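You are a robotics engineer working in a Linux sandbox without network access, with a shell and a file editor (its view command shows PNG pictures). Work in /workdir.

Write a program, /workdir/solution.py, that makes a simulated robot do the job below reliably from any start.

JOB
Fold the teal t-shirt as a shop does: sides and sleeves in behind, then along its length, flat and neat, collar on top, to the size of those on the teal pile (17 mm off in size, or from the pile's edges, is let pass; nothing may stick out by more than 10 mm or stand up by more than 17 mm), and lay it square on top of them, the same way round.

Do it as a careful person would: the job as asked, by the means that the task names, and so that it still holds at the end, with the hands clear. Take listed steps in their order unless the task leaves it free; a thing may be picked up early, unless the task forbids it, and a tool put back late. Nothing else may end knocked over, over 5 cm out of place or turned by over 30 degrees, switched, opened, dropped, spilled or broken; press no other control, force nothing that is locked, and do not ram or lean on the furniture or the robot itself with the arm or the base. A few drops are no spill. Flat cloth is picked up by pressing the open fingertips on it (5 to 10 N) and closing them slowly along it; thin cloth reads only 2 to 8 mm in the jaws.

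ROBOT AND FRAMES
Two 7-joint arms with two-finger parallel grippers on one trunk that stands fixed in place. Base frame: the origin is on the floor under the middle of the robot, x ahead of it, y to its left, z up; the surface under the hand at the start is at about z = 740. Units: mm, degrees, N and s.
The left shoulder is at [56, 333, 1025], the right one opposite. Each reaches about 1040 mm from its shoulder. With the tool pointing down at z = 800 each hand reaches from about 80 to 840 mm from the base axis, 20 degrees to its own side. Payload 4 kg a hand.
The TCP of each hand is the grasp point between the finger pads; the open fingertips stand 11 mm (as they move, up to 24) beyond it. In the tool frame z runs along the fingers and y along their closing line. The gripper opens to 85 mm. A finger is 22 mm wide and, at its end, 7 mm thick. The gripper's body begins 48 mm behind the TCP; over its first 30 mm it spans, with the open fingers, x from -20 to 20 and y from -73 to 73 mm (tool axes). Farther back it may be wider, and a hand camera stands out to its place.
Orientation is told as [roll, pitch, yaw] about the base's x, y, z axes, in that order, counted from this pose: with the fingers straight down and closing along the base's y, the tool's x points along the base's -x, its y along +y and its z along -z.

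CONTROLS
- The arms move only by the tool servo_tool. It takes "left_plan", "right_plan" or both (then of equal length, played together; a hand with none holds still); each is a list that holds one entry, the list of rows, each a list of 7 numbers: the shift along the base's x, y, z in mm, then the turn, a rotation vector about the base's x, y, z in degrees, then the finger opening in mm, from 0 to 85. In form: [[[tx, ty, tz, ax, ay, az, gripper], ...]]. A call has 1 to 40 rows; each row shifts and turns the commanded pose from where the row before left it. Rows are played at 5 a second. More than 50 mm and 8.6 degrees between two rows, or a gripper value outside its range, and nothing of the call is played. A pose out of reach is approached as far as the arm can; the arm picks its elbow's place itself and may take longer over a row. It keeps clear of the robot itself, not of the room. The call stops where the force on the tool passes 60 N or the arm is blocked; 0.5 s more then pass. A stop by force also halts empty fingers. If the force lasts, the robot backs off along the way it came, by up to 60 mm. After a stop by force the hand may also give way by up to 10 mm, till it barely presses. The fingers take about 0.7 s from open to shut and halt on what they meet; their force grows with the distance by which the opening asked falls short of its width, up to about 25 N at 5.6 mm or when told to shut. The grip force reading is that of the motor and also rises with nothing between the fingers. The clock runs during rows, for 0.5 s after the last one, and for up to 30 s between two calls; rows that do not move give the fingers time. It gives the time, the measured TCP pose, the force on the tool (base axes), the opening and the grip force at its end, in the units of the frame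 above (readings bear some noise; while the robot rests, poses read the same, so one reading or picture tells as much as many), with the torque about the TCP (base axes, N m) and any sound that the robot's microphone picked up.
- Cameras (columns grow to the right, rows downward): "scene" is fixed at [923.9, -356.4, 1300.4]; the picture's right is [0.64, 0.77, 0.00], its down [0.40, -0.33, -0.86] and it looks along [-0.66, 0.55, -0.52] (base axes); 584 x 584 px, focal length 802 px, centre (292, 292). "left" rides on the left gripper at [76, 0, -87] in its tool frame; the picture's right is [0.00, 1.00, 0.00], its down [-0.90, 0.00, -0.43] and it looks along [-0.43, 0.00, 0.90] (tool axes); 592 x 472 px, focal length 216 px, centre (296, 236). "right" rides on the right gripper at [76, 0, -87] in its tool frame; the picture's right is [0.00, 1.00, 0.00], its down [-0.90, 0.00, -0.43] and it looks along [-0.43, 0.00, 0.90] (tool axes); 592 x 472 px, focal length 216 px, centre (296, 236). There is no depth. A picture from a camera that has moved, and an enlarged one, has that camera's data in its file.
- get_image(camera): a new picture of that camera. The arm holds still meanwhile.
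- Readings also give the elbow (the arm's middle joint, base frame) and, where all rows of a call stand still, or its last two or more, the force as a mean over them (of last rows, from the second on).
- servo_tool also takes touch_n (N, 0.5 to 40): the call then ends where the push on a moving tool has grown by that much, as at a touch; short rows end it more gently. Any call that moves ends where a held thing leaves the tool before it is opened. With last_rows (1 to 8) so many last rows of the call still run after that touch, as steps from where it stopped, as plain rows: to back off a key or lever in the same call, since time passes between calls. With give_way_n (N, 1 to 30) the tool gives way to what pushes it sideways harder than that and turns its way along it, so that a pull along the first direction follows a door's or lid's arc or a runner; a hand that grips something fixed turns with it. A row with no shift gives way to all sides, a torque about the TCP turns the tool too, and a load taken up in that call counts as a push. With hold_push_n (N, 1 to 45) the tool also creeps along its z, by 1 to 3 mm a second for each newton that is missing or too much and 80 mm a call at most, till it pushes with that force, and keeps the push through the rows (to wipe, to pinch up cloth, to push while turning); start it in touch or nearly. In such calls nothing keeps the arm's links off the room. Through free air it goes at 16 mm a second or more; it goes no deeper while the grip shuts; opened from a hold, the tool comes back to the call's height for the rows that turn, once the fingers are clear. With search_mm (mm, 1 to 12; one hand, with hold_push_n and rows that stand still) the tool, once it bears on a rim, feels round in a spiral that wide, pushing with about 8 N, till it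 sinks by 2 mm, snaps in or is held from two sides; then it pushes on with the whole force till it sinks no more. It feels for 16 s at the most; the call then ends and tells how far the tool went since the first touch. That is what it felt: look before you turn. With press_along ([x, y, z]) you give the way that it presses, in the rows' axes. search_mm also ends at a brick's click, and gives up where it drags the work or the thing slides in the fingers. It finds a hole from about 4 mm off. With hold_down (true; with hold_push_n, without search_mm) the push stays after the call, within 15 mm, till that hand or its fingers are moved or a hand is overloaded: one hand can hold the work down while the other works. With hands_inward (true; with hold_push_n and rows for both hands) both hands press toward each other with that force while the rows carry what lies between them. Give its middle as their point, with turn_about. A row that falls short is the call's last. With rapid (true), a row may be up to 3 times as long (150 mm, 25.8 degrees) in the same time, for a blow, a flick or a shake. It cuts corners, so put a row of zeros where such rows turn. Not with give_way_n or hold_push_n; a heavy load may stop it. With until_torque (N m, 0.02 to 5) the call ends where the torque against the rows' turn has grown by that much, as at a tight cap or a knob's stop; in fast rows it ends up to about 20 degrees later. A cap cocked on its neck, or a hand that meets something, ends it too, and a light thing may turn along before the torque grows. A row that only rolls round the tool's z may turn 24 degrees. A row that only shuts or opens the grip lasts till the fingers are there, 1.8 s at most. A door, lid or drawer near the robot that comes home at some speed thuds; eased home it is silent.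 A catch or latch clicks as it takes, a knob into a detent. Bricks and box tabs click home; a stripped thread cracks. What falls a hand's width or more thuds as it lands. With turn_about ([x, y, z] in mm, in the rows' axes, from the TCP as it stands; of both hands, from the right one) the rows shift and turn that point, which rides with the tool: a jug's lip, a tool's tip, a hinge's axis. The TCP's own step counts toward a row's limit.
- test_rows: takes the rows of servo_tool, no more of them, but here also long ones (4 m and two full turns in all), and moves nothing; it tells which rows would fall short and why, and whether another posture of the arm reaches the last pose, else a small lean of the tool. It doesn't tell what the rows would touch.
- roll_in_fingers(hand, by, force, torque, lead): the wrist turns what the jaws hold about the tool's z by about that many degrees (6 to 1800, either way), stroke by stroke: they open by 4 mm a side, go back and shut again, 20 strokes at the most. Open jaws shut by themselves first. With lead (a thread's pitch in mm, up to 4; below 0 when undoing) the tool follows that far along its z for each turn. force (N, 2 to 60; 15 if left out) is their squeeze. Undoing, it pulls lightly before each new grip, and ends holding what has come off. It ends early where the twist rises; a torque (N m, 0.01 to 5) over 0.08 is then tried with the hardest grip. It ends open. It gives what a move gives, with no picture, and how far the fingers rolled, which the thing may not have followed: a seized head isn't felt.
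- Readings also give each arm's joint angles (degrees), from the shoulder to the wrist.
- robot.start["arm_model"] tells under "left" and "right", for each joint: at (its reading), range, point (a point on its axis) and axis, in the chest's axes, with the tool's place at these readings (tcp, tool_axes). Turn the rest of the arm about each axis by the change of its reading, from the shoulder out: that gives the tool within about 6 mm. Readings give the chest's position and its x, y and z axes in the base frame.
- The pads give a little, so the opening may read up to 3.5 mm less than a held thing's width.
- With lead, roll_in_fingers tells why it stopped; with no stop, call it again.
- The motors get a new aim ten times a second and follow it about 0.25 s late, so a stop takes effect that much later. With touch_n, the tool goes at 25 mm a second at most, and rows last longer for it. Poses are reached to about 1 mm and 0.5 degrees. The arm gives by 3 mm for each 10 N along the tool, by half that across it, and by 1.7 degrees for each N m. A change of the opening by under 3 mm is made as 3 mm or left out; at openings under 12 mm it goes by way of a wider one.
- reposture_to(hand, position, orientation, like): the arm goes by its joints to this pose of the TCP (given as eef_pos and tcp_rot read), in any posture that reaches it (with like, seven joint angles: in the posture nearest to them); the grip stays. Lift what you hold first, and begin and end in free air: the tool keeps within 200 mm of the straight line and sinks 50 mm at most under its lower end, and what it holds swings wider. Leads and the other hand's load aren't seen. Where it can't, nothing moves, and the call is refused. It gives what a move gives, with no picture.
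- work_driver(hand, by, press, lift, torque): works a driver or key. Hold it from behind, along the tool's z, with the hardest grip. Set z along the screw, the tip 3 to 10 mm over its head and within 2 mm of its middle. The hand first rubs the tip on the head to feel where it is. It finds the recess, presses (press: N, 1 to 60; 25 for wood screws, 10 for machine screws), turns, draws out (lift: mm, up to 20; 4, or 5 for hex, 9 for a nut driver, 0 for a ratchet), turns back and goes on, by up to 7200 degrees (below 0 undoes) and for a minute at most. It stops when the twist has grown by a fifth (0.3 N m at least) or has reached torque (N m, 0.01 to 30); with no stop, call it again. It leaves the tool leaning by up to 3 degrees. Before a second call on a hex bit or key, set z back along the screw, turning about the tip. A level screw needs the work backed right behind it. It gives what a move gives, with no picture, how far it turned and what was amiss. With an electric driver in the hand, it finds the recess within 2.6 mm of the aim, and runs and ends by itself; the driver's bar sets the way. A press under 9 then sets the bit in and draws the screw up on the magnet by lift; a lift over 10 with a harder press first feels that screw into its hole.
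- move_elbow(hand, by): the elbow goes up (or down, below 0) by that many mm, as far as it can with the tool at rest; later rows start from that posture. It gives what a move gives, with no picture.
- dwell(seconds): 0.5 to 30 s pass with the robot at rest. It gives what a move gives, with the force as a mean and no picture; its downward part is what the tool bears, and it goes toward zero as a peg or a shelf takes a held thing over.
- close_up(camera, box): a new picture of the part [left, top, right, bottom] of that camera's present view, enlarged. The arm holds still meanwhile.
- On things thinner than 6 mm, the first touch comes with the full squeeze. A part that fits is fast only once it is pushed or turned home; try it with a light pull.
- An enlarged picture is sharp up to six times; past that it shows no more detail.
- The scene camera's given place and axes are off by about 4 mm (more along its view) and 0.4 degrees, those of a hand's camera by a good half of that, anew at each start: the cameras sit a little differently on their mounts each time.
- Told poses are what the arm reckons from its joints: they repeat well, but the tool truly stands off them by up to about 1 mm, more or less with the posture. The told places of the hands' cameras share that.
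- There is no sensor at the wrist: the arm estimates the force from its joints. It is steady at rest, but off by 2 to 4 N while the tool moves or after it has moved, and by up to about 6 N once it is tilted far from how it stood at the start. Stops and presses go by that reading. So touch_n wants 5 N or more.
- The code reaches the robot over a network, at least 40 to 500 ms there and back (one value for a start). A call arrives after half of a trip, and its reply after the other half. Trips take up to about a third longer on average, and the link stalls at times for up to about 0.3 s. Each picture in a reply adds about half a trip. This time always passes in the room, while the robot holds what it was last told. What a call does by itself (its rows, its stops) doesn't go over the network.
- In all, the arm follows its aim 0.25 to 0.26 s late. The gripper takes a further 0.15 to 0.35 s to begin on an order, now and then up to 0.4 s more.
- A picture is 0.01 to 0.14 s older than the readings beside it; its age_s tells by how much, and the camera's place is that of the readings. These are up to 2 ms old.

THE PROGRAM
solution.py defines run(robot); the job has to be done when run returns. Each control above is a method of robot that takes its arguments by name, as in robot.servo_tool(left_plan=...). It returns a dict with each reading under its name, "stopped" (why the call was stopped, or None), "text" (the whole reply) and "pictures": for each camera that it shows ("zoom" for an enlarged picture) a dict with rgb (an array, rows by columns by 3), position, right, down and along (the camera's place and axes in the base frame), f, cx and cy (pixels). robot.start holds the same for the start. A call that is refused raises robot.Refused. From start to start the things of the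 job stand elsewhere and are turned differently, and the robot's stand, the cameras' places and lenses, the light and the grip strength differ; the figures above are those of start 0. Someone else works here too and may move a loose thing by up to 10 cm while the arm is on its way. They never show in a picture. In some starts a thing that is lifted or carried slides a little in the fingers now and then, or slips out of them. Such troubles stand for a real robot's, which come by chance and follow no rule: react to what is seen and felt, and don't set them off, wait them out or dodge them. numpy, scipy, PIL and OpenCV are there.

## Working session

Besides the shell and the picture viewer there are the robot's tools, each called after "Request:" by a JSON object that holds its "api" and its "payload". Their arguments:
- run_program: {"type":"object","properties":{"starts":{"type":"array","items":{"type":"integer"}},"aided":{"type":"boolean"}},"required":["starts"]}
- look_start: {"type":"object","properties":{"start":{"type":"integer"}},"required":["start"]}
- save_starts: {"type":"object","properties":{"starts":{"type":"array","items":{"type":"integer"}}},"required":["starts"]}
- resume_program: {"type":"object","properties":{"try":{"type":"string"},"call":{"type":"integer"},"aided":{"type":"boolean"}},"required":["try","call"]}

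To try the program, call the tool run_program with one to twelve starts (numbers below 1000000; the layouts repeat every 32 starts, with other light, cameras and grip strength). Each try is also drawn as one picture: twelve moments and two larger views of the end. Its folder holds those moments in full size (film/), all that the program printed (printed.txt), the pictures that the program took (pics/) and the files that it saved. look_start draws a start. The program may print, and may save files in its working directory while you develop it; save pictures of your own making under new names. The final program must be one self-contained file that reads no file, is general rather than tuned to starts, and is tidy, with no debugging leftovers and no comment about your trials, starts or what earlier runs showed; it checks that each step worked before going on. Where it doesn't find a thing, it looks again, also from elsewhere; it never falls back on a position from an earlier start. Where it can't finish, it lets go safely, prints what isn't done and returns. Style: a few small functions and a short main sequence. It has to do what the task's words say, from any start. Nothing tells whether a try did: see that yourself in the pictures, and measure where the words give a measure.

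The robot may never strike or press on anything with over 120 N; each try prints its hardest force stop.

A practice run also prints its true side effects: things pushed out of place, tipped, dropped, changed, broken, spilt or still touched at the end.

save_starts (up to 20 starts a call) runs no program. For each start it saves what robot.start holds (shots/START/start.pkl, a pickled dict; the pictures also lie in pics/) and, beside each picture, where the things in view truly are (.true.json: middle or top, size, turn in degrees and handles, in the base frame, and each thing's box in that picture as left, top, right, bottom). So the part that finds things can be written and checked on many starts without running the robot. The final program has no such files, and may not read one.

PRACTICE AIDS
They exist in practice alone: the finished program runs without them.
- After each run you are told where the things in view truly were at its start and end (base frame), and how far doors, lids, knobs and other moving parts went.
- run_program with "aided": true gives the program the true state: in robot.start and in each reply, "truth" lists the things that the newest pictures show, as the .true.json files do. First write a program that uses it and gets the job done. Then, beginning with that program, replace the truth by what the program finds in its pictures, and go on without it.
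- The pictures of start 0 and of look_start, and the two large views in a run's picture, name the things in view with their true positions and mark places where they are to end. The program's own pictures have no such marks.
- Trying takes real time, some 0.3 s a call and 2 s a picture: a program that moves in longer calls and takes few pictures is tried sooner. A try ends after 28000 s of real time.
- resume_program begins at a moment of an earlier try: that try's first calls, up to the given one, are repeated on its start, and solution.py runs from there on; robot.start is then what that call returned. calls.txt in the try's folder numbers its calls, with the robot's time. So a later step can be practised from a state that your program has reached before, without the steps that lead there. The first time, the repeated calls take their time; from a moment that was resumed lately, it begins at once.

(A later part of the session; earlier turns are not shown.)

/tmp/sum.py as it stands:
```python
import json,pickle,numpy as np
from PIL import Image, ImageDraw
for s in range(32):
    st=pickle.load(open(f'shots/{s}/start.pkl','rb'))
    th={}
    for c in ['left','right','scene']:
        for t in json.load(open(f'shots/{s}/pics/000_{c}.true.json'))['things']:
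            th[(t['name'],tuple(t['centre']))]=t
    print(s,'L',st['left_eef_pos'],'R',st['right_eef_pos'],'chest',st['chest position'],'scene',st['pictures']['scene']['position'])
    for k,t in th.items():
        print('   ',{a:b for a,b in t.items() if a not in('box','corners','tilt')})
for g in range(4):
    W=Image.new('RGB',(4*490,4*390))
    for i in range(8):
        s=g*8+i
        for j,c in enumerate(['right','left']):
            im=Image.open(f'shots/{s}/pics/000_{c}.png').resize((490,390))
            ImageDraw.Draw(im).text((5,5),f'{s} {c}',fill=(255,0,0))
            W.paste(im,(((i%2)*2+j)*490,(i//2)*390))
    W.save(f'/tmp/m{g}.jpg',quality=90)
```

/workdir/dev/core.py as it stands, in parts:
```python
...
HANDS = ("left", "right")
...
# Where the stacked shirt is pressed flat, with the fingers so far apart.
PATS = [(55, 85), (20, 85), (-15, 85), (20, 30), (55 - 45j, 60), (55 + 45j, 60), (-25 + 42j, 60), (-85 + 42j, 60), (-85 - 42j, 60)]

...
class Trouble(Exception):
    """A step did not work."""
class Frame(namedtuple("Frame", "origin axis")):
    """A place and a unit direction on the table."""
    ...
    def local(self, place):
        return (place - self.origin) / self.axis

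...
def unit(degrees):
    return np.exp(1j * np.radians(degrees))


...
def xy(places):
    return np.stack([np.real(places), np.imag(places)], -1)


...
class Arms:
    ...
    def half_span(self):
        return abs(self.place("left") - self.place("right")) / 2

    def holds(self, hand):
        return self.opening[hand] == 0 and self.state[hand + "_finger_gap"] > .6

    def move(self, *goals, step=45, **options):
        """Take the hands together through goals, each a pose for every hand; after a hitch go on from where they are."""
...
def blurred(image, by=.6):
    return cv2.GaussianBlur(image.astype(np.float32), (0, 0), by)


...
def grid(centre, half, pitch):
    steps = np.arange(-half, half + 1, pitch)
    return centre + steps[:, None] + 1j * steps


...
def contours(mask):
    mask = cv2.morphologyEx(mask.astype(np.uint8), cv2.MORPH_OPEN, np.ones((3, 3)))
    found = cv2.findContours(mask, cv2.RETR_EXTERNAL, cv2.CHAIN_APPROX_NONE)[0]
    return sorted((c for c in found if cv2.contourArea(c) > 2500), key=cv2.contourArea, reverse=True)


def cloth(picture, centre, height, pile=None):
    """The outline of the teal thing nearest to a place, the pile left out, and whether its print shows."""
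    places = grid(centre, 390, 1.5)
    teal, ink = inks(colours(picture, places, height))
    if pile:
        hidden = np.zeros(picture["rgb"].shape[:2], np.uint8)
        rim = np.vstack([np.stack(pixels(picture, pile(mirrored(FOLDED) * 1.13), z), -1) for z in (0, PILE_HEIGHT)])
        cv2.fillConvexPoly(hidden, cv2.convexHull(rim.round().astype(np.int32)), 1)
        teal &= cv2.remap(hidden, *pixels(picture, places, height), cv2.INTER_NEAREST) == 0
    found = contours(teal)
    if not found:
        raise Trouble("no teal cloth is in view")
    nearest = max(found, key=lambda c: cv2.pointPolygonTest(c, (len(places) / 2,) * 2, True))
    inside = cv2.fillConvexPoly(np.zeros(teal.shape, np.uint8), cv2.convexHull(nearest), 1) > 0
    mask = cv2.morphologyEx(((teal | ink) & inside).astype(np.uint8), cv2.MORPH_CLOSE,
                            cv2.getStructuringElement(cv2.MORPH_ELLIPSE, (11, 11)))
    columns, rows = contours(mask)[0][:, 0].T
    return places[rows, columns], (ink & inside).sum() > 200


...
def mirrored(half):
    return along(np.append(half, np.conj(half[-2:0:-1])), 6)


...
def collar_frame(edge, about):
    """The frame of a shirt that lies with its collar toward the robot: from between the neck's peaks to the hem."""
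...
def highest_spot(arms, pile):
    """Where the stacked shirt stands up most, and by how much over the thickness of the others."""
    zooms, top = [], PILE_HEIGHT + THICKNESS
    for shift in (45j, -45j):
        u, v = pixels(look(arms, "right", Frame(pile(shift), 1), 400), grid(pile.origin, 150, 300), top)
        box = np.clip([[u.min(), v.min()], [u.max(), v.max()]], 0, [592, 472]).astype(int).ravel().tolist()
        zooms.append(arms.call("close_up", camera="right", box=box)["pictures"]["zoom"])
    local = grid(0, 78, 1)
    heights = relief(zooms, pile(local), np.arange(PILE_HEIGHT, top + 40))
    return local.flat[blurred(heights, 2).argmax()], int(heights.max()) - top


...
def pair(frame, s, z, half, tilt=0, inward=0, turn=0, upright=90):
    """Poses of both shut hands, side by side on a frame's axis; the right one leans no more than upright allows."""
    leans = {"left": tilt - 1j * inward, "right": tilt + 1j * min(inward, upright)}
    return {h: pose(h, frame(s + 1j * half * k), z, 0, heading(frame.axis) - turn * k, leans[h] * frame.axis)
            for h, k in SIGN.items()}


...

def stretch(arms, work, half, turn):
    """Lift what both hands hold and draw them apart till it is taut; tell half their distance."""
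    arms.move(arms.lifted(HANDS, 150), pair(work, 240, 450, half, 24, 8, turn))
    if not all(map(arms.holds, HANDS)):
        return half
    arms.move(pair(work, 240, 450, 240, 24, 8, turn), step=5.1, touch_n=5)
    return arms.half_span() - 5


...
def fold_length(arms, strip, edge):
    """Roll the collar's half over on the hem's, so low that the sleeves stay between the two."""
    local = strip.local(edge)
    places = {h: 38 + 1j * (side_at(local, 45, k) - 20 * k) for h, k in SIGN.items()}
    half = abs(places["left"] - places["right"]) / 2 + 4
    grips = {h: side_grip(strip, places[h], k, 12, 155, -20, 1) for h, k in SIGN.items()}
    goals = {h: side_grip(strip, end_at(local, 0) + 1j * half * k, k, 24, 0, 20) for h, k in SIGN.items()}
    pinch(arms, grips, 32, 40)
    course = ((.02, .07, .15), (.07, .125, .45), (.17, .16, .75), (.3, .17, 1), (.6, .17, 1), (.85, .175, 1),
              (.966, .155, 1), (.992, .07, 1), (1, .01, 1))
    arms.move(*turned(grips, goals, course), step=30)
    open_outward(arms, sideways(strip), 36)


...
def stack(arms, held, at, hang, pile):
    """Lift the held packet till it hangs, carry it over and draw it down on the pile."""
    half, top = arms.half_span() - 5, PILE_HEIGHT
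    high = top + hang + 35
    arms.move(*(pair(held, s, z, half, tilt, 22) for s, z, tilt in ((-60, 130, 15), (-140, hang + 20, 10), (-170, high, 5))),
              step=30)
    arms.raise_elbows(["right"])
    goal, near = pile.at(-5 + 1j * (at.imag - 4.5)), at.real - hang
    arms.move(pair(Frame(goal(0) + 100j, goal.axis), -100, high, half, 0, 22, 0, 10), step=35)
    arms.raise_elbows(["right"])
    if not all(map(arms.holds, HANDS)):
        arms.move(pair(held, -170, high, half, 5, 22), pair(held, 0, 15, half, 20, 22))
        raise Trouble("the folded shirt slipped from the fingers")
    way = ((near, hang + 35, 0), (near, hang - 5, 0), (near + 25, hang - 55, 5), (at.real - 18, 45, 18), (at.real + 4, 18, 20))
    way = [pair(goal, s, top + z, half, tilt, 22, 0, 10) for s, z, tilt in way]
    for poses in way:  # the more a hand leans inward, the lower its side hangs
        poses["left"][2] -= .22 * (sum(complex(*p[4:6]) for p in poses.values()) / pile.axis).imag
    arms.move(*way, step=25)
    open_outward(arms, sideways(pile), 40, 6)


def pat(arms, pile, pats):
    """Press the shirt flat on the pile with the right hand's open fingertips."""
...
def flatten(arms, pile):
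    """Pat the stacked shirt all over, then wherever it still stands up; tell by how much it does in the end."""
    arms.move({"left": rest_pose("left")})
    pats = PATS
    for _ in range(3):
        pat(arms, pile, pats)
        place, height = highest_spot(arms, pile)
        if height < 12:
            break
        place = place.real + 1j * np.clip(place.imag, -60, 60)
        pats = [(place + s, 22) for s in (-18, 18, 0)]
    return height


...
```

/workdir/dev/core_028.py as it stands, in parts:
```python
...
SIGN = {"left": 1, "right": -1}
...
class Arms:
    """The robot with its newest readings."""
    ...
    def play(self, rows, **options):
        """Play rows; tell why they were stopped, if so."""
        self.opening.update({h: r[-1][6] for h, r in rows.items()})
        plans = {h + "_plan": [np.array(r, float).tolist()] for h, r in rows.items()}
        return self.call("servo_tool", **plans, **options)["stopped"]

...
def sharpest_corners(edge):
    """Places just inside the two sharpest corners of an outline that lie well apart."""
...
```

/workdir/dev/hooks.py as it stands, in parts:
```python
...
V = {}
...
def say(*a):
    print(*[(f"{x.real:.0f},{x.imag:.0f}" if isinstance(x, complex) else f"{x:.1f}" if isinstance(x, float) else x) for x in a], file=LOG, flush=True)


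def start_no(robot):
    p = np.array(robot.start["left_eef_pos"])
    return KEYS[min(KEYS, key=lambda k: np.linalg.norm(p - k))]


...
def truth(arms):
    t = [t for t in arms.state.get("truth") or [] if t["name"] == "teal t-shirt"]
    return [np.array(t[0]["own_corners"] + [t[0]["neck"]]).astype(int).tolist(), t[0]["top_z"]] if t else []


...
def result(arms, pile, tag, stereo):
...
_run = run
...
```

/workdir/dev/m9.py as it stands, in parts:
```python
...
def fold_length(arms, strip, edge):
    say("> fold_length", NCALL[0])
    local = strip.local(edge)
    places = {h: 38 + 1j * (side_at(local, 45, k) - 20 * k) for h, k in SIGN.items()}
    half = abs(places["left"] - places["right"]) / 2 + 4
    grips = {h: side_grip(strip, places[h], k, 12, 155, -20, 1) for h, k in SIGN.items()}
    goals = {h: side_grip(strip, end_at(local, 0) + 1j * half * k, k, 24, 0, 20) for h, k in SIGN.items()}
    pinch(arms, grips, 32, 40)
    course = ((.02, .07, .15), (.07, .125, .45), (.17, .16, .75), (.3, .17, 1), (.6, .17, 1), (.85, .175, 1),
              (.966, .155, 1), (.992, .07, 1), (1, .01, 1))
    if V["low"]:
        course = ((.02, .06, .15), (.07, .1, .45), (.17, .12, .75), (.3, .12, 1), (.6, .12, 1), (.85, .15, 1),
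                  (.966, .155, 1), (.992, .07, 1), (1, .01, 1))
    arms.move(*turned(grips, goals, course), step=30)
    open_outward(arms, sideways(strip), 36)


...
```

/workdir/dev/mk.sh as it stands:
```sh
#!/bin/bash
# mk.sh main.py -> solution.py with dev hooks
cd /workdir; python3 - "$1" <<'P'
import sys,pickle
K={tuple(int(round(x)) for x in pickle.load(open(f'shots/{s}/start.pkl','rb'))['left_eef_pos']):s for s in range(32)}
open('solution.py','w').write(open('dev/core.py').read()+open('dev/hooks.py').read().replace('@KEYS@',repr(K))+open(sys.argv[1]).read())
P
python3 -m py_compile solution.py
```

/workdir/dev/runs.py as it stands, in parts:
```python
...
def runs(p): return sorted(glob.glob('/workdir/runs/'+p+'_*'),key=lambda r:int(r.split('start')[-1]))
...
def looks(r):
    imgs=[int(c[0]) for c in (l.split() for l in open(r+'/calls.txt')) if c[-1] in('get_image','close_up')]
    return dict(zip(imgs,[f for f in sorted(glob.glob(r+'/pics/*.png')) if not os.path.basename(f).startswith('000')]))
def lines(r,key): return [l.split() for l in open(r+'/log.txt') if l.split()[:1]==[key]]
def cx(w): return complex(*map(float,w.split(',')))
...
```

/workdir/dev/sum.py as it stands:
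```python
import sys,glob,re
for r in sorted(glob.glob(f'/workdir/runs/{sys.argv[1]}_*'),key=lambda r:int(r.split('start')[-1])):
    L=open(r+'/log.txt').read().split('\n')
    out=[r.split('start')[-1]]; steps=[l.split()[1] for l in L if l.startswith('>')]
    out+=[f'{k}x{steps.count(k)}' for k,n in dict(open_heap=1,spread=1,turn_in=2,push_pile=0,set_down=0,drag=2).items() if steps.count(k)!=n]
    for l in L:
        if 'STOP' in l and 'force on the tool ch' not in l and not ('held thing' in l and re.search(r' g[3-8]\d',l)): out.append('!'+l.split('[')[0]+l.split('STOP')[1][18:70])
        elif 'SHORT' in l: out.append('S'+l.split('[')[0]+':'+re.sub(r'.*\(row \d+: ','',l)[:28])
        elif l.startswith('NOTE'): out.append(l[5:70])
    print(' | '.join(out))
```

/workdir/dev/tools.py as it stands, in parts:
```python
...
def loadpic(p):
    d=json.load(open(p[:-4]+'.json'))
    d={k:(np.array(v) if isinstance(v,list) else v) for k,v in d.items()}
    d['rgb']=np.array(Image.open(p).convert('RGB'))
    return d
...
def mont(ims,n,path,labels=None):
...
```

View /tmp/o.jpg

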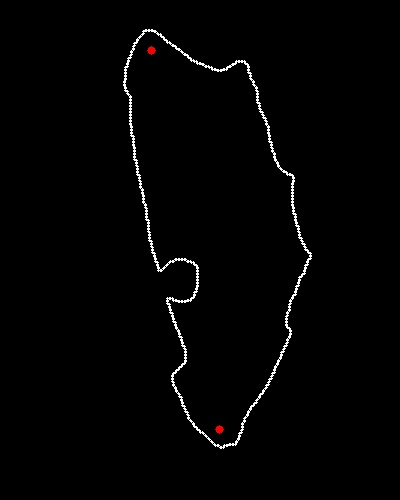

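```bash
cd /workdir; python3 - <<'P'
s=open('dev/core.py').read()
def rep(a,b):
    global s
    assert s.count(a)==1,(a,s.count(a))
    s=s.replace(a,b)
rep('''PATS = [(55, 85), (20, 85), (-15, 85), (20, 30), (55 - 45j, 60), (55 + 45j, 60), (-25 + 42j, 60), (-85 + 42j, 60), (-85 - 42j, 60)]''',
'''PATS = [(55, 85), (20, 85), (-15, 85), (20, 30), (55 + 40j, 60), (55 - 40j, 60), (-50, 85), (-82, 85)]''')
rep('at.imag - 4.5','at.imag - 3.5')
rep('48, 18)','48, 12)')
rep('''    pats = PATS
    for _ in range(3):
        pat(arms, pile, pats)
        place, height = highest_spot(arms, pile)
        if height < 12:
            break
        place = place.real + 1j * np.clip(place.imag, -60, 60)
        pats = [(place + s, 22) for s in (-18, 18, 0)]
    return height
''','''    pat(arms, pile, PATS)
    place, height = highest_spot(arms, pile)
    if height > 15:
        pat(arms, pile, [(complex(*np.clip(xy(place), -55, 55)), 30)])
        place, height = highest_spot(arms, pile)
    return height
''')
rep('grid(0, 78, 1)','grid(0, 72, 1)')
rep('''    course = ((.02, .07, .15), (.07, .125, .45), (.17, .16, .75), (.3, .17, 1), (.6, .17, 1), (.85, .175, 1),
''','''    course = ((.02, .06, .15), (.07, .1, .45), (.17, .12, .75), (.3, .12, 1), (.6, .12, 1), (.85, .15, 1),
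''')
rep('''    if not all(map(arms.holds, HANDS)):
        return half
    arms.move(pair(work, 240, 450, 240, 24, 8, turn), step=5.1, touch_n=5)
    return arms.half_span() - 5
''','''    if all(map(arms.holds, HANDS)):
        firm = min(arms.state[h + "_gripper_force"] for h in HANDS) > 5.5
        arms.move(pair(work, 240, 450, 240 if firm else 163, 24, 8, turn), step=5.1, touch_n=5)
    holding = [h for h in HANDS if arms.holds(h)]
    if len(holding) == 2:
        return arms.half_span() - 5
    if holding:
        trail(arms, work, *holding)
    raise Trouble("the shirt slipped from the fingers")
''')
rep('''def stretch(arms, work, half, turn):
    """Lift what both hands hold and draw them apart till it is taut; tell half their distance."""''',
'''def trail(arms, work, hand):
    """Draw down a shirt that hangs from one hand, so that it lies stretched out toward that hand's side."""
    aside = pair(work, 200, 450, 300, 20)
    way = ((240, 450, 170), (390, 430, -30), (90, 5, 190))
    arms.move(*({**aside, hand: pair(work, s, z, t, 22, 8, 18)[hand]} for s, z, t in way))


def stretch(arms, work, half, turn):
    """Lift what both hands hold and draw them apart, till it is taut if their grip is firm; tell half their distance."""''')
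rep('''    mask = cv2.morphologyEx(((teal | ink) & inside).astype(np.uint8), cv2.MORPH_CLOSE,
                            cv2.getStructuringElement(cv2.MORPH_ELLIPSE, (11, 11)))
    columns, rows = contours(mask)[0][:, 0].T
    return places[rows, columns], (ink & inside).sum() > 200''','''    face = (ink & inside).sum() > 200
    if face:
        teal |= blurred(ink & inside, 10) > .02
    mask = cv2.morphologyEx((teal & inside).astype(np.uint8), cv2.MORPH_CLOSE,
                            cv2.getStructuringElement(cv2.MORPH_ELLIPSE, (11, 11)))
    columns, rows = contours(mask)[0][:, 0].T
    return places[rows, columns], face''')
open('dev/core.py','w').write(s)
P
cd dev; cat runs.py; python3 - <<'P'
from runs import *
import importlib.util
sp=importlib.util.spec_from_file_location('o','core_028.py'); O=importlib.util.module_from_spec(sp); sp.loader.exec_module(O)
pic=loadpic('/workdir/runs/030_start31/pics/025_left.png')
e,f=C.cloth(pic,600+101j,5,C.Frame(640-272j,C.unit(-26.7)))
im=np.zeros((500,400,3),'uint8')
for p in e: cv2.circle(im,(int(150-p.imag),int(900-p.real)),1,(255,255,255),-1)
cv2.imwrite('/tmp/o.jpg',im)
P
```

```text
import sys,re; sys.path.insert(0,'/workdir/dev')
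from tools import *
import core as C
def runs(p): return sorted(glob.glob('/workdir/runs/'+p+'_*'),key=lambda r:int(r.split('start')[-1]))
def num(r): return r.split('start')[-1]
def looks(r):
    imgs=[int(c[0]) for c in (l.split() for l in open(r+'/calls.txt')) if c[-1] in('get_image','close_up')]
    return dict(zip(imgs,[f for f in sorted(glob.glob(r+'/pics/*.png')) if not os.path.basename(f).startswith('000')]))
def lines(r,key): return [l.split() for l in open(r+'/log.txt') if l.split()[:1]==[key]]
def cx(w): return complex(*map(float,w.split(',')))
def gam(im,g=.7): return (255*(im/255.)**g).astype('uint8')
```

View /tmp/o.jpg

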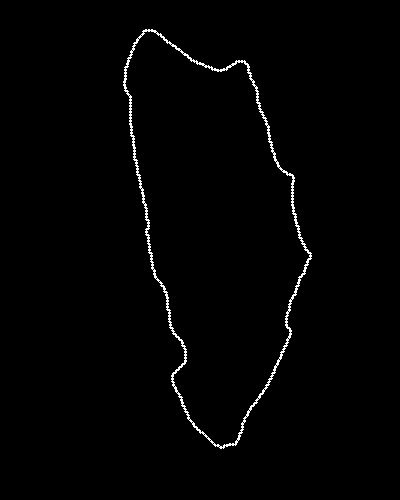

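```bash
cd /workdir/dev; python3 - <<'P'
from runs import *
import importlib.util
sp=importlib.util.spec_from_file_location('o','core_028.py'); O=importlib.util.module_from_spec(sp); sp.loader.exec_module(O)
out=[]
for r in runs('027')+runs('028')+runs('030'):
    F=lines(r,'FIND'); L=looks(r); p=lines(r,'pile')[0]; pile=C.Frame(cx(p[1]),C.unit(float(p[2])))
    f=[w for w in F if w[5]=='z12'][0]; pic=loadpic(L[int(f[1])])
    a=C.sharpest_corners(C.cloth(pic,cx(f[3]),12,pile)[0]); b=O.sharpest_corners(O.cloth(pic,cx(f[3]),12,O.Frame(*pile))[0])
    out.append(round(max(abs(np.array(a)-b))))
print(out)
P
cat > m9.py <<'P'

_check, _spot, _holds, _pat = check_stack, highest_spot, Arms.holds, pat


def highest_spot(arms, pile):
    r = _spot(arms, pile)
    say("NOTE H", complex(r[0]), r[1], *[f"({z - 823:.0f})" for z in truth(arms)[1:]])
    return r


def pat(arms, pile, pats):
    if len(pats) > 1:
        result(arms, pile, "L", False)
    _pat(arms, pile, pats)


def check_stack(arms, pile, axis, height):
    result(arms, pile, "F", False)
    _check(arms, pile, axis, height)


_move = Arms.move


def move(self, *goals, **options):
    _move(self, *goals, **options)
    if "touch_n" in options and V.get("drop"):
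        hand = V.pop("drop")
        say("NOTE drop", hand)
        self.play({hand: [[0, 0, 0, 0, 0, 0, 40]] * 5 + [[0, 30 * SIGN[hand], 10, 0, 0, 0, 40]] * 2})


Arms.move = move


def main(robot):
    n = start_no(robot)
    V["drop"] = {14: "left", 2: "right", 9: "left", 10: "right", 17: "right", 24: "left"}.get(n)
    _run(robot)
P
./mk.sh dev/m9.py; python3 fake.py ../runs/030_start17; grep -v '^[0-9]' /tmp/log.txt | cut -c1-100 | head -20; sed -n '/drop/,/FIND/p' /tmp/log.txt | cut -c1-150
```

```text
[0, 1, 1, 0, 0, 1, 0, 1, 0, 0, 1, 1, 0, 0, 1, 0, 1, 0, 0, 0, 1, 0, 0, 0, 0, 1, 0, 0, 0, 0, 1, 1, 0, 0, 1, 1]
> survey 0
  FIND 6 right 370,-340 h-1 z53 face True s -95..130 t -99..92
pile 389,-341 -8.3
work 290,9 -1.0
  FIND 8 left 400,-55 h-1 z12 face True s -87..118 t -93..130
> open_heap 8
NOTE drop right
NOTE TROUBLE the shirt slipped from the fingers
> set_down 16
  FIND 20 left 515,5 h-1 z5 face True s -153..124 t -188..207
> spread 20
  FIND 30 left 515,5 h-1 z5 face False s -215..226 t -213..191
> drag 30
  FIND 38 left 516,65 h-1 z5 face False s -216..228 t -221..221
> drag 38
> turn_in 43
  FIND 47 left 510,3 h-3 z9 face False s -212..224 t -103..231
> turn_in 51
  FIND 55 left 510,-11 h-4 z9 face False s -213..227 t -79..99
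NOTE W 171 173 173 173 175 170
NOTE drop right
15[17|1] R 528,-158,471,17,t25 F0,0,0 g40.0/0 j21,0,0 
16[22|1] L 384,197,5,-19,t11 F0,0,0 g3/0 j23,0,0 R 485,-294,450,-1,t20 F0,0,0 g3/0 j7,0,0 
NOTE TROUBLE the shirt slipped from the fingers
> set_down 16
17[24|1] L 384,197,5,-19,t11 F0,0,0 g3/0 j23,0,0 R 485,-294,110,-1,t20 F0,0,0 g3/0 j7,0,0 
18[26|1] L 377,200,115,-19,t11 F0,0,0 g30.0/0 j23,0,0 R 473,-294,220,-1,t20 F0,0,0 g30.0/0 j7,0,0 
19[29|1] L 455,6,430,-1,t9 F0,0,0 g85.0/0 j43,0,0 R 498,-333,290,-0,t9 F0,0,0 g85.0/0 j0,0,0 
  FIND 20 left 515,5 h-1 z5 face True s -153..124 t -188..207
```

Request:
{"api": "run_program", "payload": {"starts": [14,2,9,10,17,24,31,13,16,25,27,28], "aided": true}}

```text
start 14: the program ran to its end; ended at 215 s after 77 calls; force stops 0; side effects: none; picture: runs/031_start14/film.png
truly, at the start (base frame, mm): teal t-shirt middle [549.0, -19.0, 764.0], its own corners (two of the hem, then the upper outer ends) [[553.0, 11.0, 741.0], [534.0, -5.0, 741.0], [553.0, -74.0, 741.0], [480.0, 25.0, 747.0]], the middle of its top edge [606.0, -41.0, 750.0], 23% lying open; folded teal t-shirt middle [581.0, -392.0, 792.0], turned -94.0 degrees; folded teal t-shirt middle [586.0, -390.0, 771.0], turned -92.0 degrees; folded teal t-shirt middle [580.0, -398.0, 750.0], turned -95.0 degrees
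truly, at the end (base frame, mm): teal t-shirt middle [604.0, -14.0, 745.0], its own corners (two of the hem, then the upper outer ends) [[407.0, 165.0, 742.0], [656.0, 188.0, 742.0], [808.0, -48.0, 741.0], [411.0, -167.0, 753.0]], the middle of its top edge [642.0, -200.0, 742.0], 86% lying open; folded teal t-shirt middle [581.0, -392.0, 792.0], turned -94.0 degrees; folded teal t-shirt middle [586.0, -390.0, 771.0], turned -92.0 degrees; folded teal t-shirt middle [580.0, -398.0, 750.0], turned -95.0 degrees
Not done: the shirt does not lie flat

start 2: the program ran to its end; ended at 212 s after 77 calls; force stops 0; side effects: none; picture: runs/031_start2/film.png
truly, at the start (base frame, mm): teal t-shirt middle [536.0, 100.0, 764.0], its own corners (two of the hem, then the upper outer ends) [[535.0, 131.0, 741.0], [519.0, 111.0, 741.0], [550.0, 48.0, 741.0], [460.0, 131.0, 747.0]], the middle of its top edge [596.0, 89.0, 750.0], 23% lying open; folded teal t-shirt middle [489.0, -298.0, 792.0], turned -80.0 degrees; folded teal t-shirt middle [495.0, -287.0, 771.0], turned -79.0 degrees; folded teal t-shirt middle [491.0, -294.0, 750.0], turned -81.0 degrees
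truly, at the end (base frame, mm): teal t-shirt middle [546.0, 30.0, 750.0], its own corners (two of the hem, then the upper outer ends) [[504.0, 220.0, 742.0], [580.0, 114.0, 763.0], [449.0, -66.0, 791.0], [746.0, 94.0, 756.0]], the middle of its top edge [598.0, -71.0, 742.0], 54% lying open; folded teal t-shirt middle [489.0, -298.0, 792.0], turned -80.0 degrees; folded teal t-shirt middle [495.0, -287.0, 771.0], turned -79.0 degrees; folded teal t-shirt middle [491.0, -294.0, 750.0], turned -81.0 degrees
Not done: the shirt does not lie flat

start 9: the program ran to its end; ended at 306 s after 140 calls; force stops 0; side effects: none; picture: runs/031_start9/film.png
truly, at the start (base frame, mm): teal t-shirt middle [480.0, 50.0, 764.0], its own corners (two of the hem, then the upper outer ends) [[476.0, 80.0, 741.0], [462.0, 59.0, 741.0], [499.0, -1.0, 741.0], [401.0, 73.0, 747.0]], the middle of its top edge [541.0, 44.0, 750.0], 23% lying open; folded teal t-shirt middle [544.0, -399.0, 792.0], turned -85.0 degrees; folded teal t-shirt middle [551.0, -389.0, 771.0], turned -83.0 degrees; folded teal t-shirt middle [547.0, -398.0, 750.0], turned -86.0 degrees
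truly, at the end (base frame, mm): teal t-shirt middle [526.0, -402.0, 815.0], its own corners (two of the hem, then the upper outer ends) [[600.0, -347.0, 806.0], [601.0, -429.0, 809.0], [547.0, -447.0, 812.0], [517.0, -351.0, 819.0]], the middle of its top edge [652.0, -377.0, 804.0], 31% lying open; folded teal t-shirt middle [545.0, -399.0, 792.0], turned -85.0 degrees; folded teal t-shirt middle [552.0, -389.0, 771.0], turned -83.0 degrees; folded teal t-shirt middle [547.0, -398.0, 750.0], turned -86.0 degrees
Not done: the shirt is not square on the pile: its edges are [-0.  8.  7. 19.] mm off

start 10: the program ran to its end; ended at 241 s after 81 calls; force stops 0; side effects: none; picture: runs/031_start10/film.png
truly, at the start (base frame, mm): teal t-shirt middle [616.0, 77.0, 764.0], its own corners (two of the hem, then the upper outer ends) [[607.0, 106.0, 741.0], [596.0, 83.0, 741.0], [641.0, 28.0, 741.0], [534.0, 89.0, 747.0]], the middle of its top edge [676.0, 79.0, 750.0], 23% lying open; folded teal t-shirt middle [642.0, -292.0, 792.0], turned -59.0 degrees; folded teal t-shirt middle [643.0, -290.0, 771.0], turned -58.0 degrees; folded teal t-shirt middle [642.0, -298.0, 750.0], turned -61.0 degrees
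truly, at the end (base frame, mm): teal t-shirt middle [689.0, 121.0, 745.0], its own corners (two of the hem, then the upper outer ends) [[432.0, 185.0, 751.0], [517.0, -72.0, 762.0], [871.0, -59.0, 742.0], [729.0, 279.0, 747.0]], the middle of its top edge [868.0, 194.0, 742.0], 88% lying open; folded teal t-shirt middle [642.0, -292.0, 792.0], turned -59.0 degrees; folded teal t-shirt middle [643.0, -290.0, 771.0], turned -58.0 degrees; folded teal t-shirt middle [642.0, -298.0, 750.0], turned -61.0 degrees
Not done: the shirt does not lie flat

start 17: the program ran to its end; ended at 224 s after 79 calls; force stops 0; side effects: none; picture: runs/031_start17/film.png
truly, at the start (base frame, mm): teal t-shirt middle [422.0, -47.0, 764.0], its own corners (two of the hem, then the upper outer ends) [[421.0, -16.0, 741.0], [405.0, -36.0, 741.0], [436.0, -99.0, 741.0], [346.0, -16.0, 747.0]], the middle of its top edge [482.0, -58.0, 750.0], 23% lying open; folded teal t-shirt middle [388.0, -338.0, 792.0], turned -100.0 degrees; folded teal t-shirt middle [394.0, -341.0, 771.0], turned -98.0 degrees; folded teal t-shirt middle [387.0, -346.0, 750.0], turned -101.0 degrees
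truly, at the end (base frame, mm): teal t-shirt middle [557.0, 29.0, 746.0], its own corners (two of the hem, then the upper outer ends) [[306.0, 118.0, 753.0], [379.0, -156.0, 749.0], [725.0, -171.0, 750.0], [603.0, 197.0, 741.0]], the middle of its top edge [733.0, 90.0, 742.0], 87% lying open; folded teal t-shirt middle [361.0, -368.0, 792.0], turned -95.0 degrees; folded teal t-shirt middle [371.0, -350.0, 771.0], turned -92.0 degrees; folded teal t-shirt middle [366.0, -357.0, 750.0], turned -95.0 degrees
Not done: the shirt does not lie flat

start 24: the program ran to its end; ended at 225 s after 83 calls; force stops 0; side effects: none; picture: runs/031_start24/film.png
truly, at the start (base frame, mm): teal t-shirt middle [592.0, 35.0, 764.0], its own corners (two of the hem, then the upper outer ends) [[588.0, 65.0, 741.0], [574.0, 44.0, 741.0], [610.0, -17.0, 741.0], [514.0, 60.0, 747.0]], the middle of its top edge [652.0, 28.0, 750.0], 23% lying open; folded teal t-shirt middle [548.0, -321.0, 792.0], turned -109.0 degrees; folded teal t-shirt middle [553.0, -320.0, 771.0], turned -108.0 degrees; folded teal t-shirt middle [546.0, -323.0, 750.0], turned -110.0 degrees
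truly, at the end (base frame, mm): teal t-shirt middle [504.0, 5.0, 748.0], its own corners (two of the hem, then the upper outer ends) [[720.0, 112.0, 749.0], [643.0, -194.0, 742.0], [489.0, -140.0, 741.0], [416.0, 226.0, 744.0]], the middle of its top edge [505.0, 53.0, 748.0], 62% lying open; folded teal t-shirt middle [548.0, -321.0, 792.0], turned -109.0 degrees; folded teal t-shirt middle [553.0, -320.0, 771.0], turned -108.0 degrees; folded teal t-shirt middle [546.0, -323.0, 750.0], turned -110.0 degrees
Not done: the shirt does not lie flat

start 31: the program ran to its end; ended at 293 s after 119 calls; force stops 0; side effects: none; picture: runs/031_start31/film.png
truly, at the start (base frame, mm): teal t-shirt middle [581.0, 58.0, 764.0], its own corners (two of the hem, then the upper outer ends) [[585.0, 88.0, 741.0], [566.0, 72.0, 741.0], [585.0, 3.0, 741.0], [512.0, 102.0, 747.0]], the middle of its top edge [638.0, 35.0, 750.0], 23% lying open; folded teal t-shirt middle [642.0, -273.0, 792.0], turned -117.0 degrees; folded teal t-shirt middle [647.0, -267.0, 771.0], turned -116.0 degrees; folded teal t-shirt middle [639.0, -270.0, 750.0], turned -119.0 degrees
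truly, at the end (base frame, mm): teal t-shirt middle [630.0, -270.0, 814.0], its own corners (two of the hem, then the upper outer ends) [[719.0, -285.0, 813.0], [683.0, -331.0, 810.0], [671.0, -247.0, 823.0], [606.0, -265.0, 815.0]], the middle of its top edge [740.0, -317.0, 804.0], 29% lying open; folded teal t-shirt middle [643.0, -273.0, 792.0], turned -117.0 degrees; folded teal t-shirt middle [647.0, -267.0, 771.0], turned -116.0 degrees; folded teal t-shirt middle [639.0, -270.0, 750.0], turned -119.0 degrees

start 13: the program ran to its end; ended at 290 s after 119 calls; force stops 0; side effects: none; picture: runs/031_start13/film.png
truly, at the start (base frame, mm): teal t-shirt middle [537.0, -34.0, 764.0], its own corners (two of the hem, then the upper outer ends) [[531.0, -4.0, 741.0], [518.0, -26.0, 741.0], [559.0, -84.0, 741.0], [457.0, -15.0, 747.0]], the middle of its top edge [598.0, -36.0, 750.0], 23% lying open; folded teal t-shirt middle [498.0, -289.0, 792.0], turned -89.0 degrees; folded teal t-shirt middle [505.0, -283.0, 771.0], turned -88.0 degrees; folded teal t-shirt middle [498.0, -291.0, 750.0], turned -91.0 degrees
truly, at the end (base frame, mm): teal t-shirt middle [482.0, -284.0, 814.0], its own corners (two of the hem, then the upper outer ends) [[553.0, -244.0, 815.0], [549.0, -310.0, 810.0], [520.0, -249.0, 820.0], [472.0, -278.0, 817.0]], the middle of its top edge [603.0, -274.0, 805.0], 29% lying open; folded teal t-shirt middle [500.0, -289.0, 792.0], turned -89.0 degrees; folded teal t-shirt middle [507.0, -283.0, 771.0], turned -88.0 degrees; folded teal t-shirt middle [499.0, -291.0, 750.0], turned -91.0 degrees

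start 16: the program ran to its end; ended at 272 s after 123 calls; force stops 0; side effects: none; picture: runs/031_start16/film.png
truly, at the start (base frame, mm): teal t-shirt middle [523.0, 24.0, 764.0], its own corners (two of the hem, then the upper outer ends) [[504.0, 48.0, 741.0], [502.0, 23.0, 741.0], [564.0, -12.0, 741.0], [442.0, 5.0, 747.0]], the middle of its top edge [578.0, 49.0, 750.0], 24% lying open; folded teal t-shirt middle [491.0, -246.0, 792.0], turned -61.0 degrees; folded teal t-shirt middle [492.0, -244.0, 771.0], turned -60.0 degrees; folded teal t-shirt middle [491.0, -252.0, 750.0], turned -63.0 degrees
truly, at the end (base frame, mm): teal t-shirt middle [482.0, -257.0, 814.0], its own corners (two of the hem, then the upper outer ends) [[543.0, -199.0, 812.0], [557.0, -254.0, 811.0], [489.0, -205.0, 818.0], [482.0, -259.0, 812.0]], the middle of its top edge [586.0, -197.0, 804.0], 28% lying open; folded teal t-shirt middle [491.0, -246.0, 792.0], turned -61.0 degrees; folded teal t-shirt middle [492.0, -244.0, 771.0], turned -60.0 degrees; folded teal t-shirt middle [491.0, -252.0, 750.0], turned -63.0 degrees

start 25: the program ran to its end; ended at 284 s after 129 calls; force stops 0; side effects: none; picture: runs/031_start25/film.png
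truly, at the start (base frame, mm): teal t-shirt middle [492.0, 0.0, 764.0], its own corners (two of the hem, then the upper outer ends) [[482.0, 29.0, 741.0], [472.0, 5.0, 741.0], [521.0, -46.0, 741.0], [410.0, 6.0, 747.0]], the middle of its top edge [553.0, 8.0, 750.0], 23% lying open; folded teal t-shirt middle [574.0, -372.0, 792.0], turned -114.0 degrees; folded teal t-shirt middle [579.0, -367.0, 771.0], turned -113.0 degrees; folded teal t-shirt middle [571.0, -369.0, 750.0], turned -116.0 degrees
truly, at the end (base frame, mm): teal t-shirt middle [566.0, -362.0, 813.0], its own corners (two of the hem, then the upper outer ends) [[650.0, -379.0, 811.0], [628.0, -436.0, 810.0], [599.0, -335.0, 820.0], [569.0, -274.0, 810.0]], the middle of its top edge [674.0, -420.0, 804.0], 30% lying open; folded teal t-shirt middle [574.0, -372.0, 792.0], turned -114.0 degrees; folded teal t-shirt middle [579.0, -367.0, 771.0], turned -113.0 degrees; folded teal t-shirt middle [571.0, -369.0, 750.0], turned -116.0 degrees

start 27: the program ran to its end; ended at 271 s after 117 calls; force stops 0; side effects: none; picture: runs/031_start27/film.png
truly, at the start (base frame, mm): teal t-shirt middle [472.0, 214.0, 764.0], its own corners (two of the hem, then the upper outer ends) [[460.0, 243.0, 741.0], [451.0, 219.0, 741.0], [501.0, 169.0, 741.0], [389.0, 219.0, 747.0]], the middle of its top edge [532.0, 223.0, 750.0], 23% lying open; folded teal t-shirt middle [483.0, -152.0, 792.0], turned -91.0 degrees; folded teal t-shirt middle [490.0, -147.0, 771.0], turned -90.0 degrees; folded teal t-shirt middle [483.0, -155.0, 750.0], turned -93.0 degrees
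truly, at the end (base frame, mm): teal t-shirt middle [470.0, -147.0, 815.0], its own corners (two of the hem, then the upper outer ends) [[546.0, -151.0, 812.0], [525.0, -177.0, 811.0], [485.0, -121.0, 822.0], [473.0, -157.0, 813.0]], the middle of its top edge [592.0, -132.0, 804.0], 27% lying open; folded teal t-shirt middle [484.0, -152.0, 792.0], turned -91.0 degrees; folded teal t-shirt middle [490.0, -147.0, 771.0], turned -90.0 degrees; folded teal t-shirt middle [483.0, -155.0, 750.0], turned -93.0 degrees

start 28: the program ran to its end; ended at 300 s after 129 calls; force stops 0; side effects: none; picture: runs/031_start28/film.png
truly, at the start (base frame, mm): teal t-shirt middle [559.0, 70.0, 764.0], its own corners (two of the hem, then the upper outer ends) [[546.0, 97.0, 741.0], [539.0, 73.0, 741.0], [592.0, 26.0, 741.0], [477.0, 69.0, 747.0]], the middle of its top edge [618.0, 82.0, 750.0], 23% lying open; folded teal t-shirt middle [609.0, -181.0, 792.0], turned -123.0 degrees; folded teal t-shirt middle [614.0, -176.0, 771.0], turned -122.0 degrees; folded teal t-shirt middle [606.0, -179.0, 750.0], turned -125.0 degrees
truly, at the end (base frame, mm): teal t-shirt middle [608.0, -179.0, 814.0], its own corners (two of the hem, then the upper outer ends) [[684.0, -200.0, 814.0], [652.0, -255.0, 811.0], [669.0, -153.0, 822.0], [628.0, -152.0, 811.0]], the middle of its top edge [710.0, -242.0, 804.0], 28% lying open; folded teal t-shirt middle [610.0, -181.0, 792.0], turned -123.0 degrees; folded teal t-shirt middle [614.0, -176.0, 771.0], turned -122.0 degrees; folded teal t-shirt middle [606.0, -179.0, 750.0], turned -125.0 degrees
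```

```bash
cd /workdir/dev; python3 sum.py 031 | cut -c1-330; python3 - <<'P'
from runs import *
ims=[]
for n in (14,24,9,2,10,17):
    r=f'/workdir/runs/031_start{n}'; L=looks(r)
    F=[w for w in lines(r,'FIND') if w[5]=='z5'][:6]
    for w in F:
        ims.append(cv2.resize(cv2.imread(L[int(w[1])])[20:320,130:470,::-1],(250,220)))
    ims+= [ims[-1]*0]*(6-len(F))
mont(ims,6,'/tmp/o.jpg')
P
```

```text
2 | open_heapx6 | spreadx0 | turn_inx0 | set_downx2 | dragx0 | drop right | TROUBLE the shirt slipped from the fingers | TROUBLE the shirt does not lie flat | S73:joint 6 at its end (1 is at  | S74:joint 6 at its end (1 is at  | S75:joint 6 at its end (1 is at  | S76:joint 6 at its end (1 is at  | S77:joint 6 at its end (1 is at
9 | open_heapx2 | set_downx2 | drop left | TROUBLE the shirt slipped from the fingers | W 176 173 170 176 171 173 | P 229x 186 186 189 | L -125..110 98/100 106/99 99/103 max 106/104 pile+1-2 z854 | H -10,-72 23 (26) | H -11,-72 17 (17) | F -125..116 93/98 103/95 101/111 max 105/111 pile+1-2 z840 | TROUBLE the shirt is not square
10 | open_heapx3 | spreadx3 | turn_inx0 | set_downx2 | dragx0 | drop right | TROUBLE the shirt slipped from the fingers | S18:joint 6 at its end (1 is at  | S20:joint 6 at its end (1 is at  | S22:joint 6 at its end (1 is at  | S24:joint 6 at its end (1 is at  | TROUBLE the shirt does not lie flat | S77:joint 6 at its end (1 is a
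13 | W 175 175 172 174 173 169 | P 228x 179 178 183 | L -116..116 93/93 99/88 107/87 max 107/94 pile-1-3 z847 | H 13,37 14 (14) | F -123..115 91/89 101/90 107/87 max 109/92 pile+1-3 z837
14 | open_heapx6 | spreadx0 | turn_inx0 | set_downx2 | dragx0 | drop left | TROUBLE the shirt slipped from the fingers | TROUBLE the shirt does not lie flat | S73:joint 6 at its end (1 is at  | S74:joint 6 at its end (1 is at  | S75:joint 6 at its end (1 is at  | S76:joint 6 at its end (1 is at  | S77:joint 6 at its end (1 is at
16 | W 161 165 165 168 173 168 | P 231x 176 173 168 | L -110..118 90/95 87/93 89/92 max 91/97 pile-3-3 z844 | H -5,2 14 (12) | F -115..121 86/95 86/95 89/96 max 90/96 pile-3-3 z835
17 | open_heapx3 | spreadx3 | turn_inx0 | set_downx2 | dragx0 | drop right | TROUBLE the shirt slipped from the fingers | TROUBLE the shirt does not lie flat | S75:joint 6 at its end (1 is at  | S76:joint 6 at its end (1 is at  | S77:joint 6 at its end (1 is at  | S78:joint 6 at its end (1 is at  | S79:joint 6 at its end (1 is a
24 | open_heapx6 | spreadx0 | turn_inx0 | set_downx2 | dragx0 | drop left | TROUBLE the shirt slipped from the fingers | TROUBLE the shirt does not lie flat | S79:joint 6 at its end (1 is at  | S80:joint 6 at its end (1 is at  | S81:joint 6 at its end (1 is at  | S82:joint 6 at its end (1 is at  | S83:joint 6 at its end (1 is at
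25 | W 171 171 170 176 176 171 | P 225x 184 182 178 | L -114..115 96/97 99/97 95/89 max 100/98 pile-1-2 z847 | H -20,72 16 (14) | H -43,72 16 (13) | F -114..120 99/92 102/94 100/92 max 104/95 pile-1-2 z836
27 | W 158 164 162 164 165 162 | P 228x 165 168 170 | L -116..113 89/79 90/81 87/83 max 90/86 pile-0-0 z846 | H -17,-1 14 (16) | F -119..117 89/81 90/81 88/81 max 91/84 pile+1-0 z839
28 | W 161 161 163 166 169 172 | P 227x 169 171 172 | L -109..118 89/89 88/91 90/88 max 90/91 pile-2-0 z844 | H 8,18 17 (16) | H 2,14 13 (16) | F -108..120 86/92 87/93 89/89 max 90/93 pile-2+0 z839
31 | W 167 168 168 171 174 167 | P 226x 176 177 173 | L -118..112 85/98 87/94 85/91 max 88/98 pile+2-0 z842 | H 8,34 11 (11) | F -118..115 82/98 87/96 89/95 max 90/98 pile+3+0 z834
```

View /tmp/o.jpg

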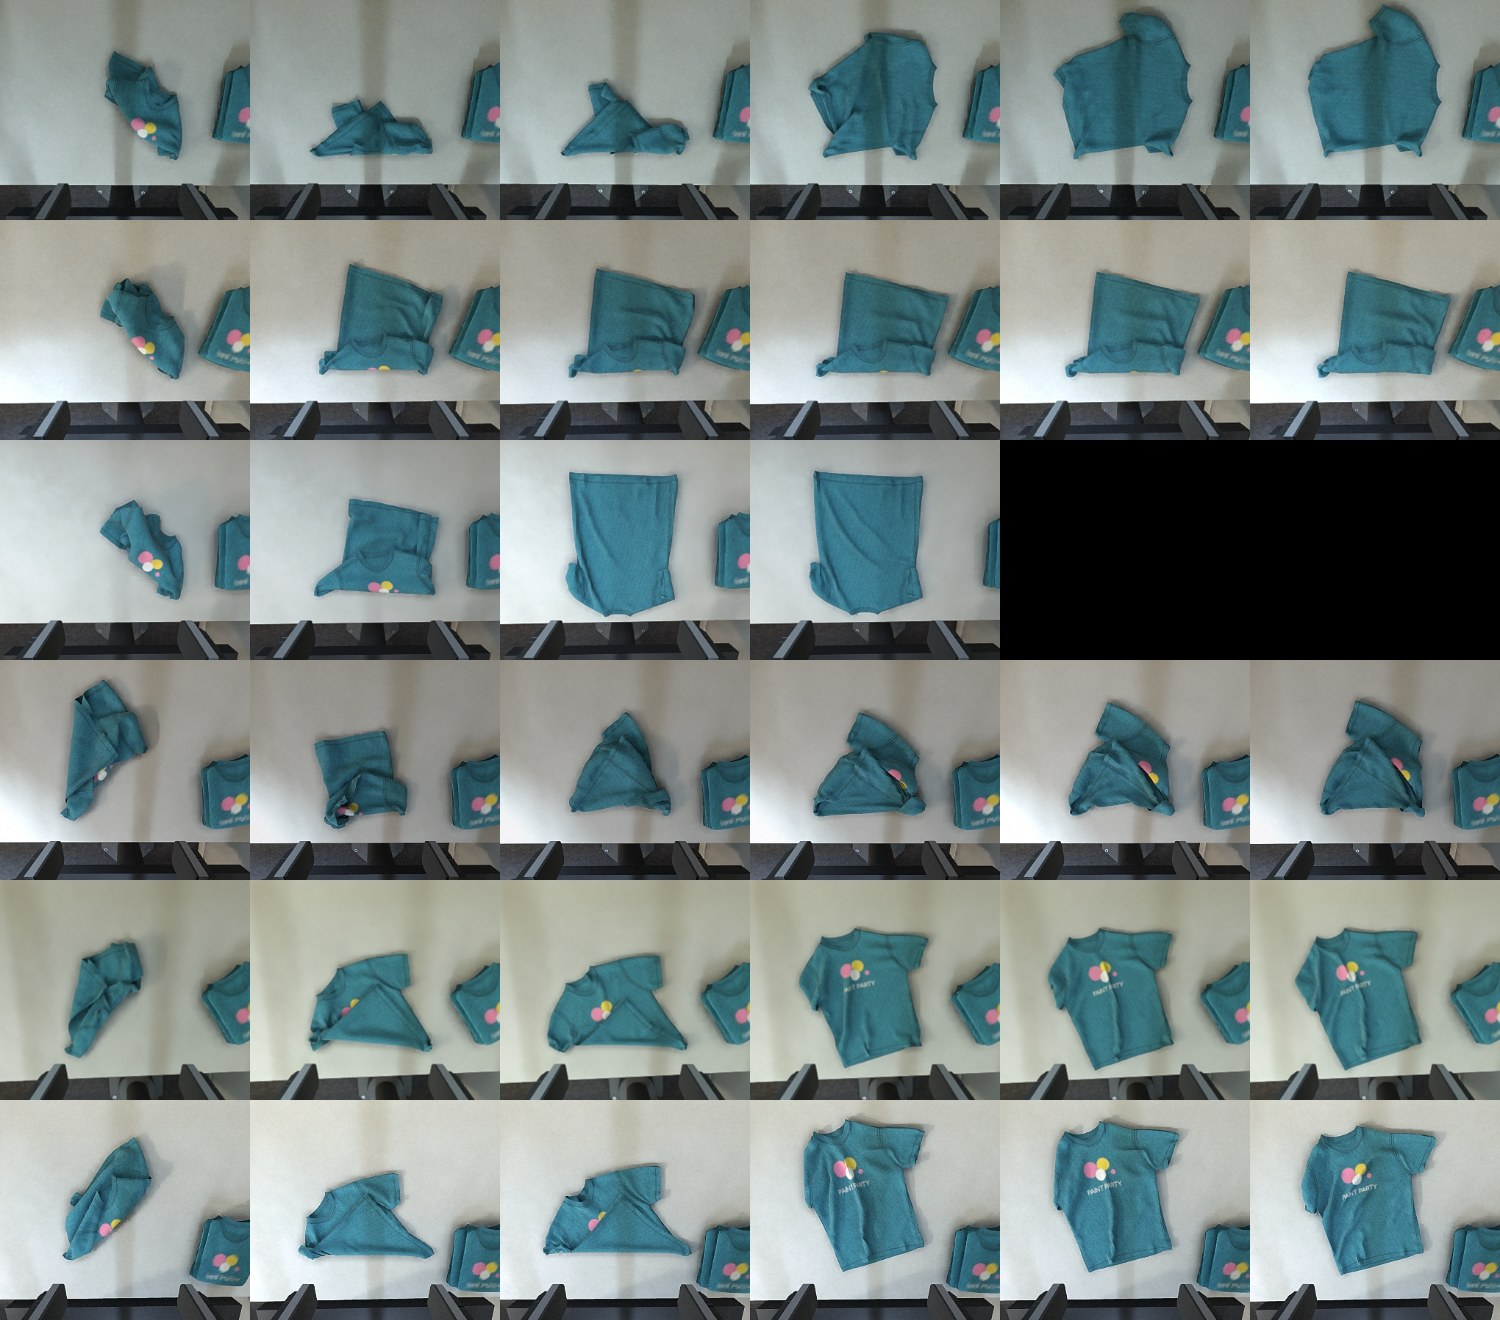

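```bash
cd /workdir/dev; python3 - <<'P'
from runs import *
im=np.zeros((520,520,3),'uint8')
for r in runs('030')[:8]:
    F=lines(r,'FIND'); L=looks(r); p=lines(r,'pile')[0]; pile=C.Frame(cx(p[1]),C.unit(float(p[2]))); w=lines(r,'work')[0]; work=C.Frame(cx(w[1]),C.unit(float(w[2])))
    f=[w for w in F if w[5]=='z5'][2]; e=C.cloth(loadpic(L[int(f[1])]),cx(f[3]),5,pile)[0]
    q=C.collar_frame(e,work).local(e)
    for p in q: im[int(30+p.real),int(260+p.imag)]=255
M=C.mirrored([14,11+28j,49j,12+62j,36+122j,100+218j,172+185j,160+138j,436+140j,436])
for p in M: cv2.circle(im,(int(260+p.imag),int(30+p.real)),1,(0,0,255),-1)
cv2.imwrite('/tmp/o.png',im)
P
python3 -c "
import json;d=json.load(open('/workdir/shots/0/pics/000_scene.true.json'));print(json.dumps(d)[:1500])"
```

```text
{"time_s": 0.0, "things": [{"name": "teal t-shirt", "centre": [637.0, 127.0, 764.0], "corners": [[730.0, 56.0, 742.0], [647.0, 249.0, 767.0], [548.0, 221.0, 752.0], [612.0, 23.0, 751.0]], "top_z": 808.0, "own_corners": [[630.0, 157.0, 741.0], [618.0, 135.0, 741.0], [659.0, 77.0, 741.0], [557.0, 145.0, 747.0]], "lies_open": 0.23, "neck": [698.0, 126.0, 750.0], "box": [386, 409, 584, 584]}, {"name": "folded teal t-shirt", "centre": [614.0, -264.0, 792.0], "size": [189.0, 229.0, 21.0], "yaw": -116.0, "tilt": 0, "foot_top_z": [782.0, 802.0], "box": [114, 574, 193, 584]}, {"name": "folded teal t-shirt", "centre": [619.0, -258.0, 771.0], "size": [189.0, 229.0, 21.0], "yaw": -115.0, "tilt": 0, "foot_top_z": [758.0, 783.0]}, {"name": "folded teal t-shirt", "centre": [611.0, -261.0, 750.0], "size": [189.0, 229.0, 21.0], "yaw": -118.0, "tilt": 0, "foot_top_z": [738.0, 762.0]}]}
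```

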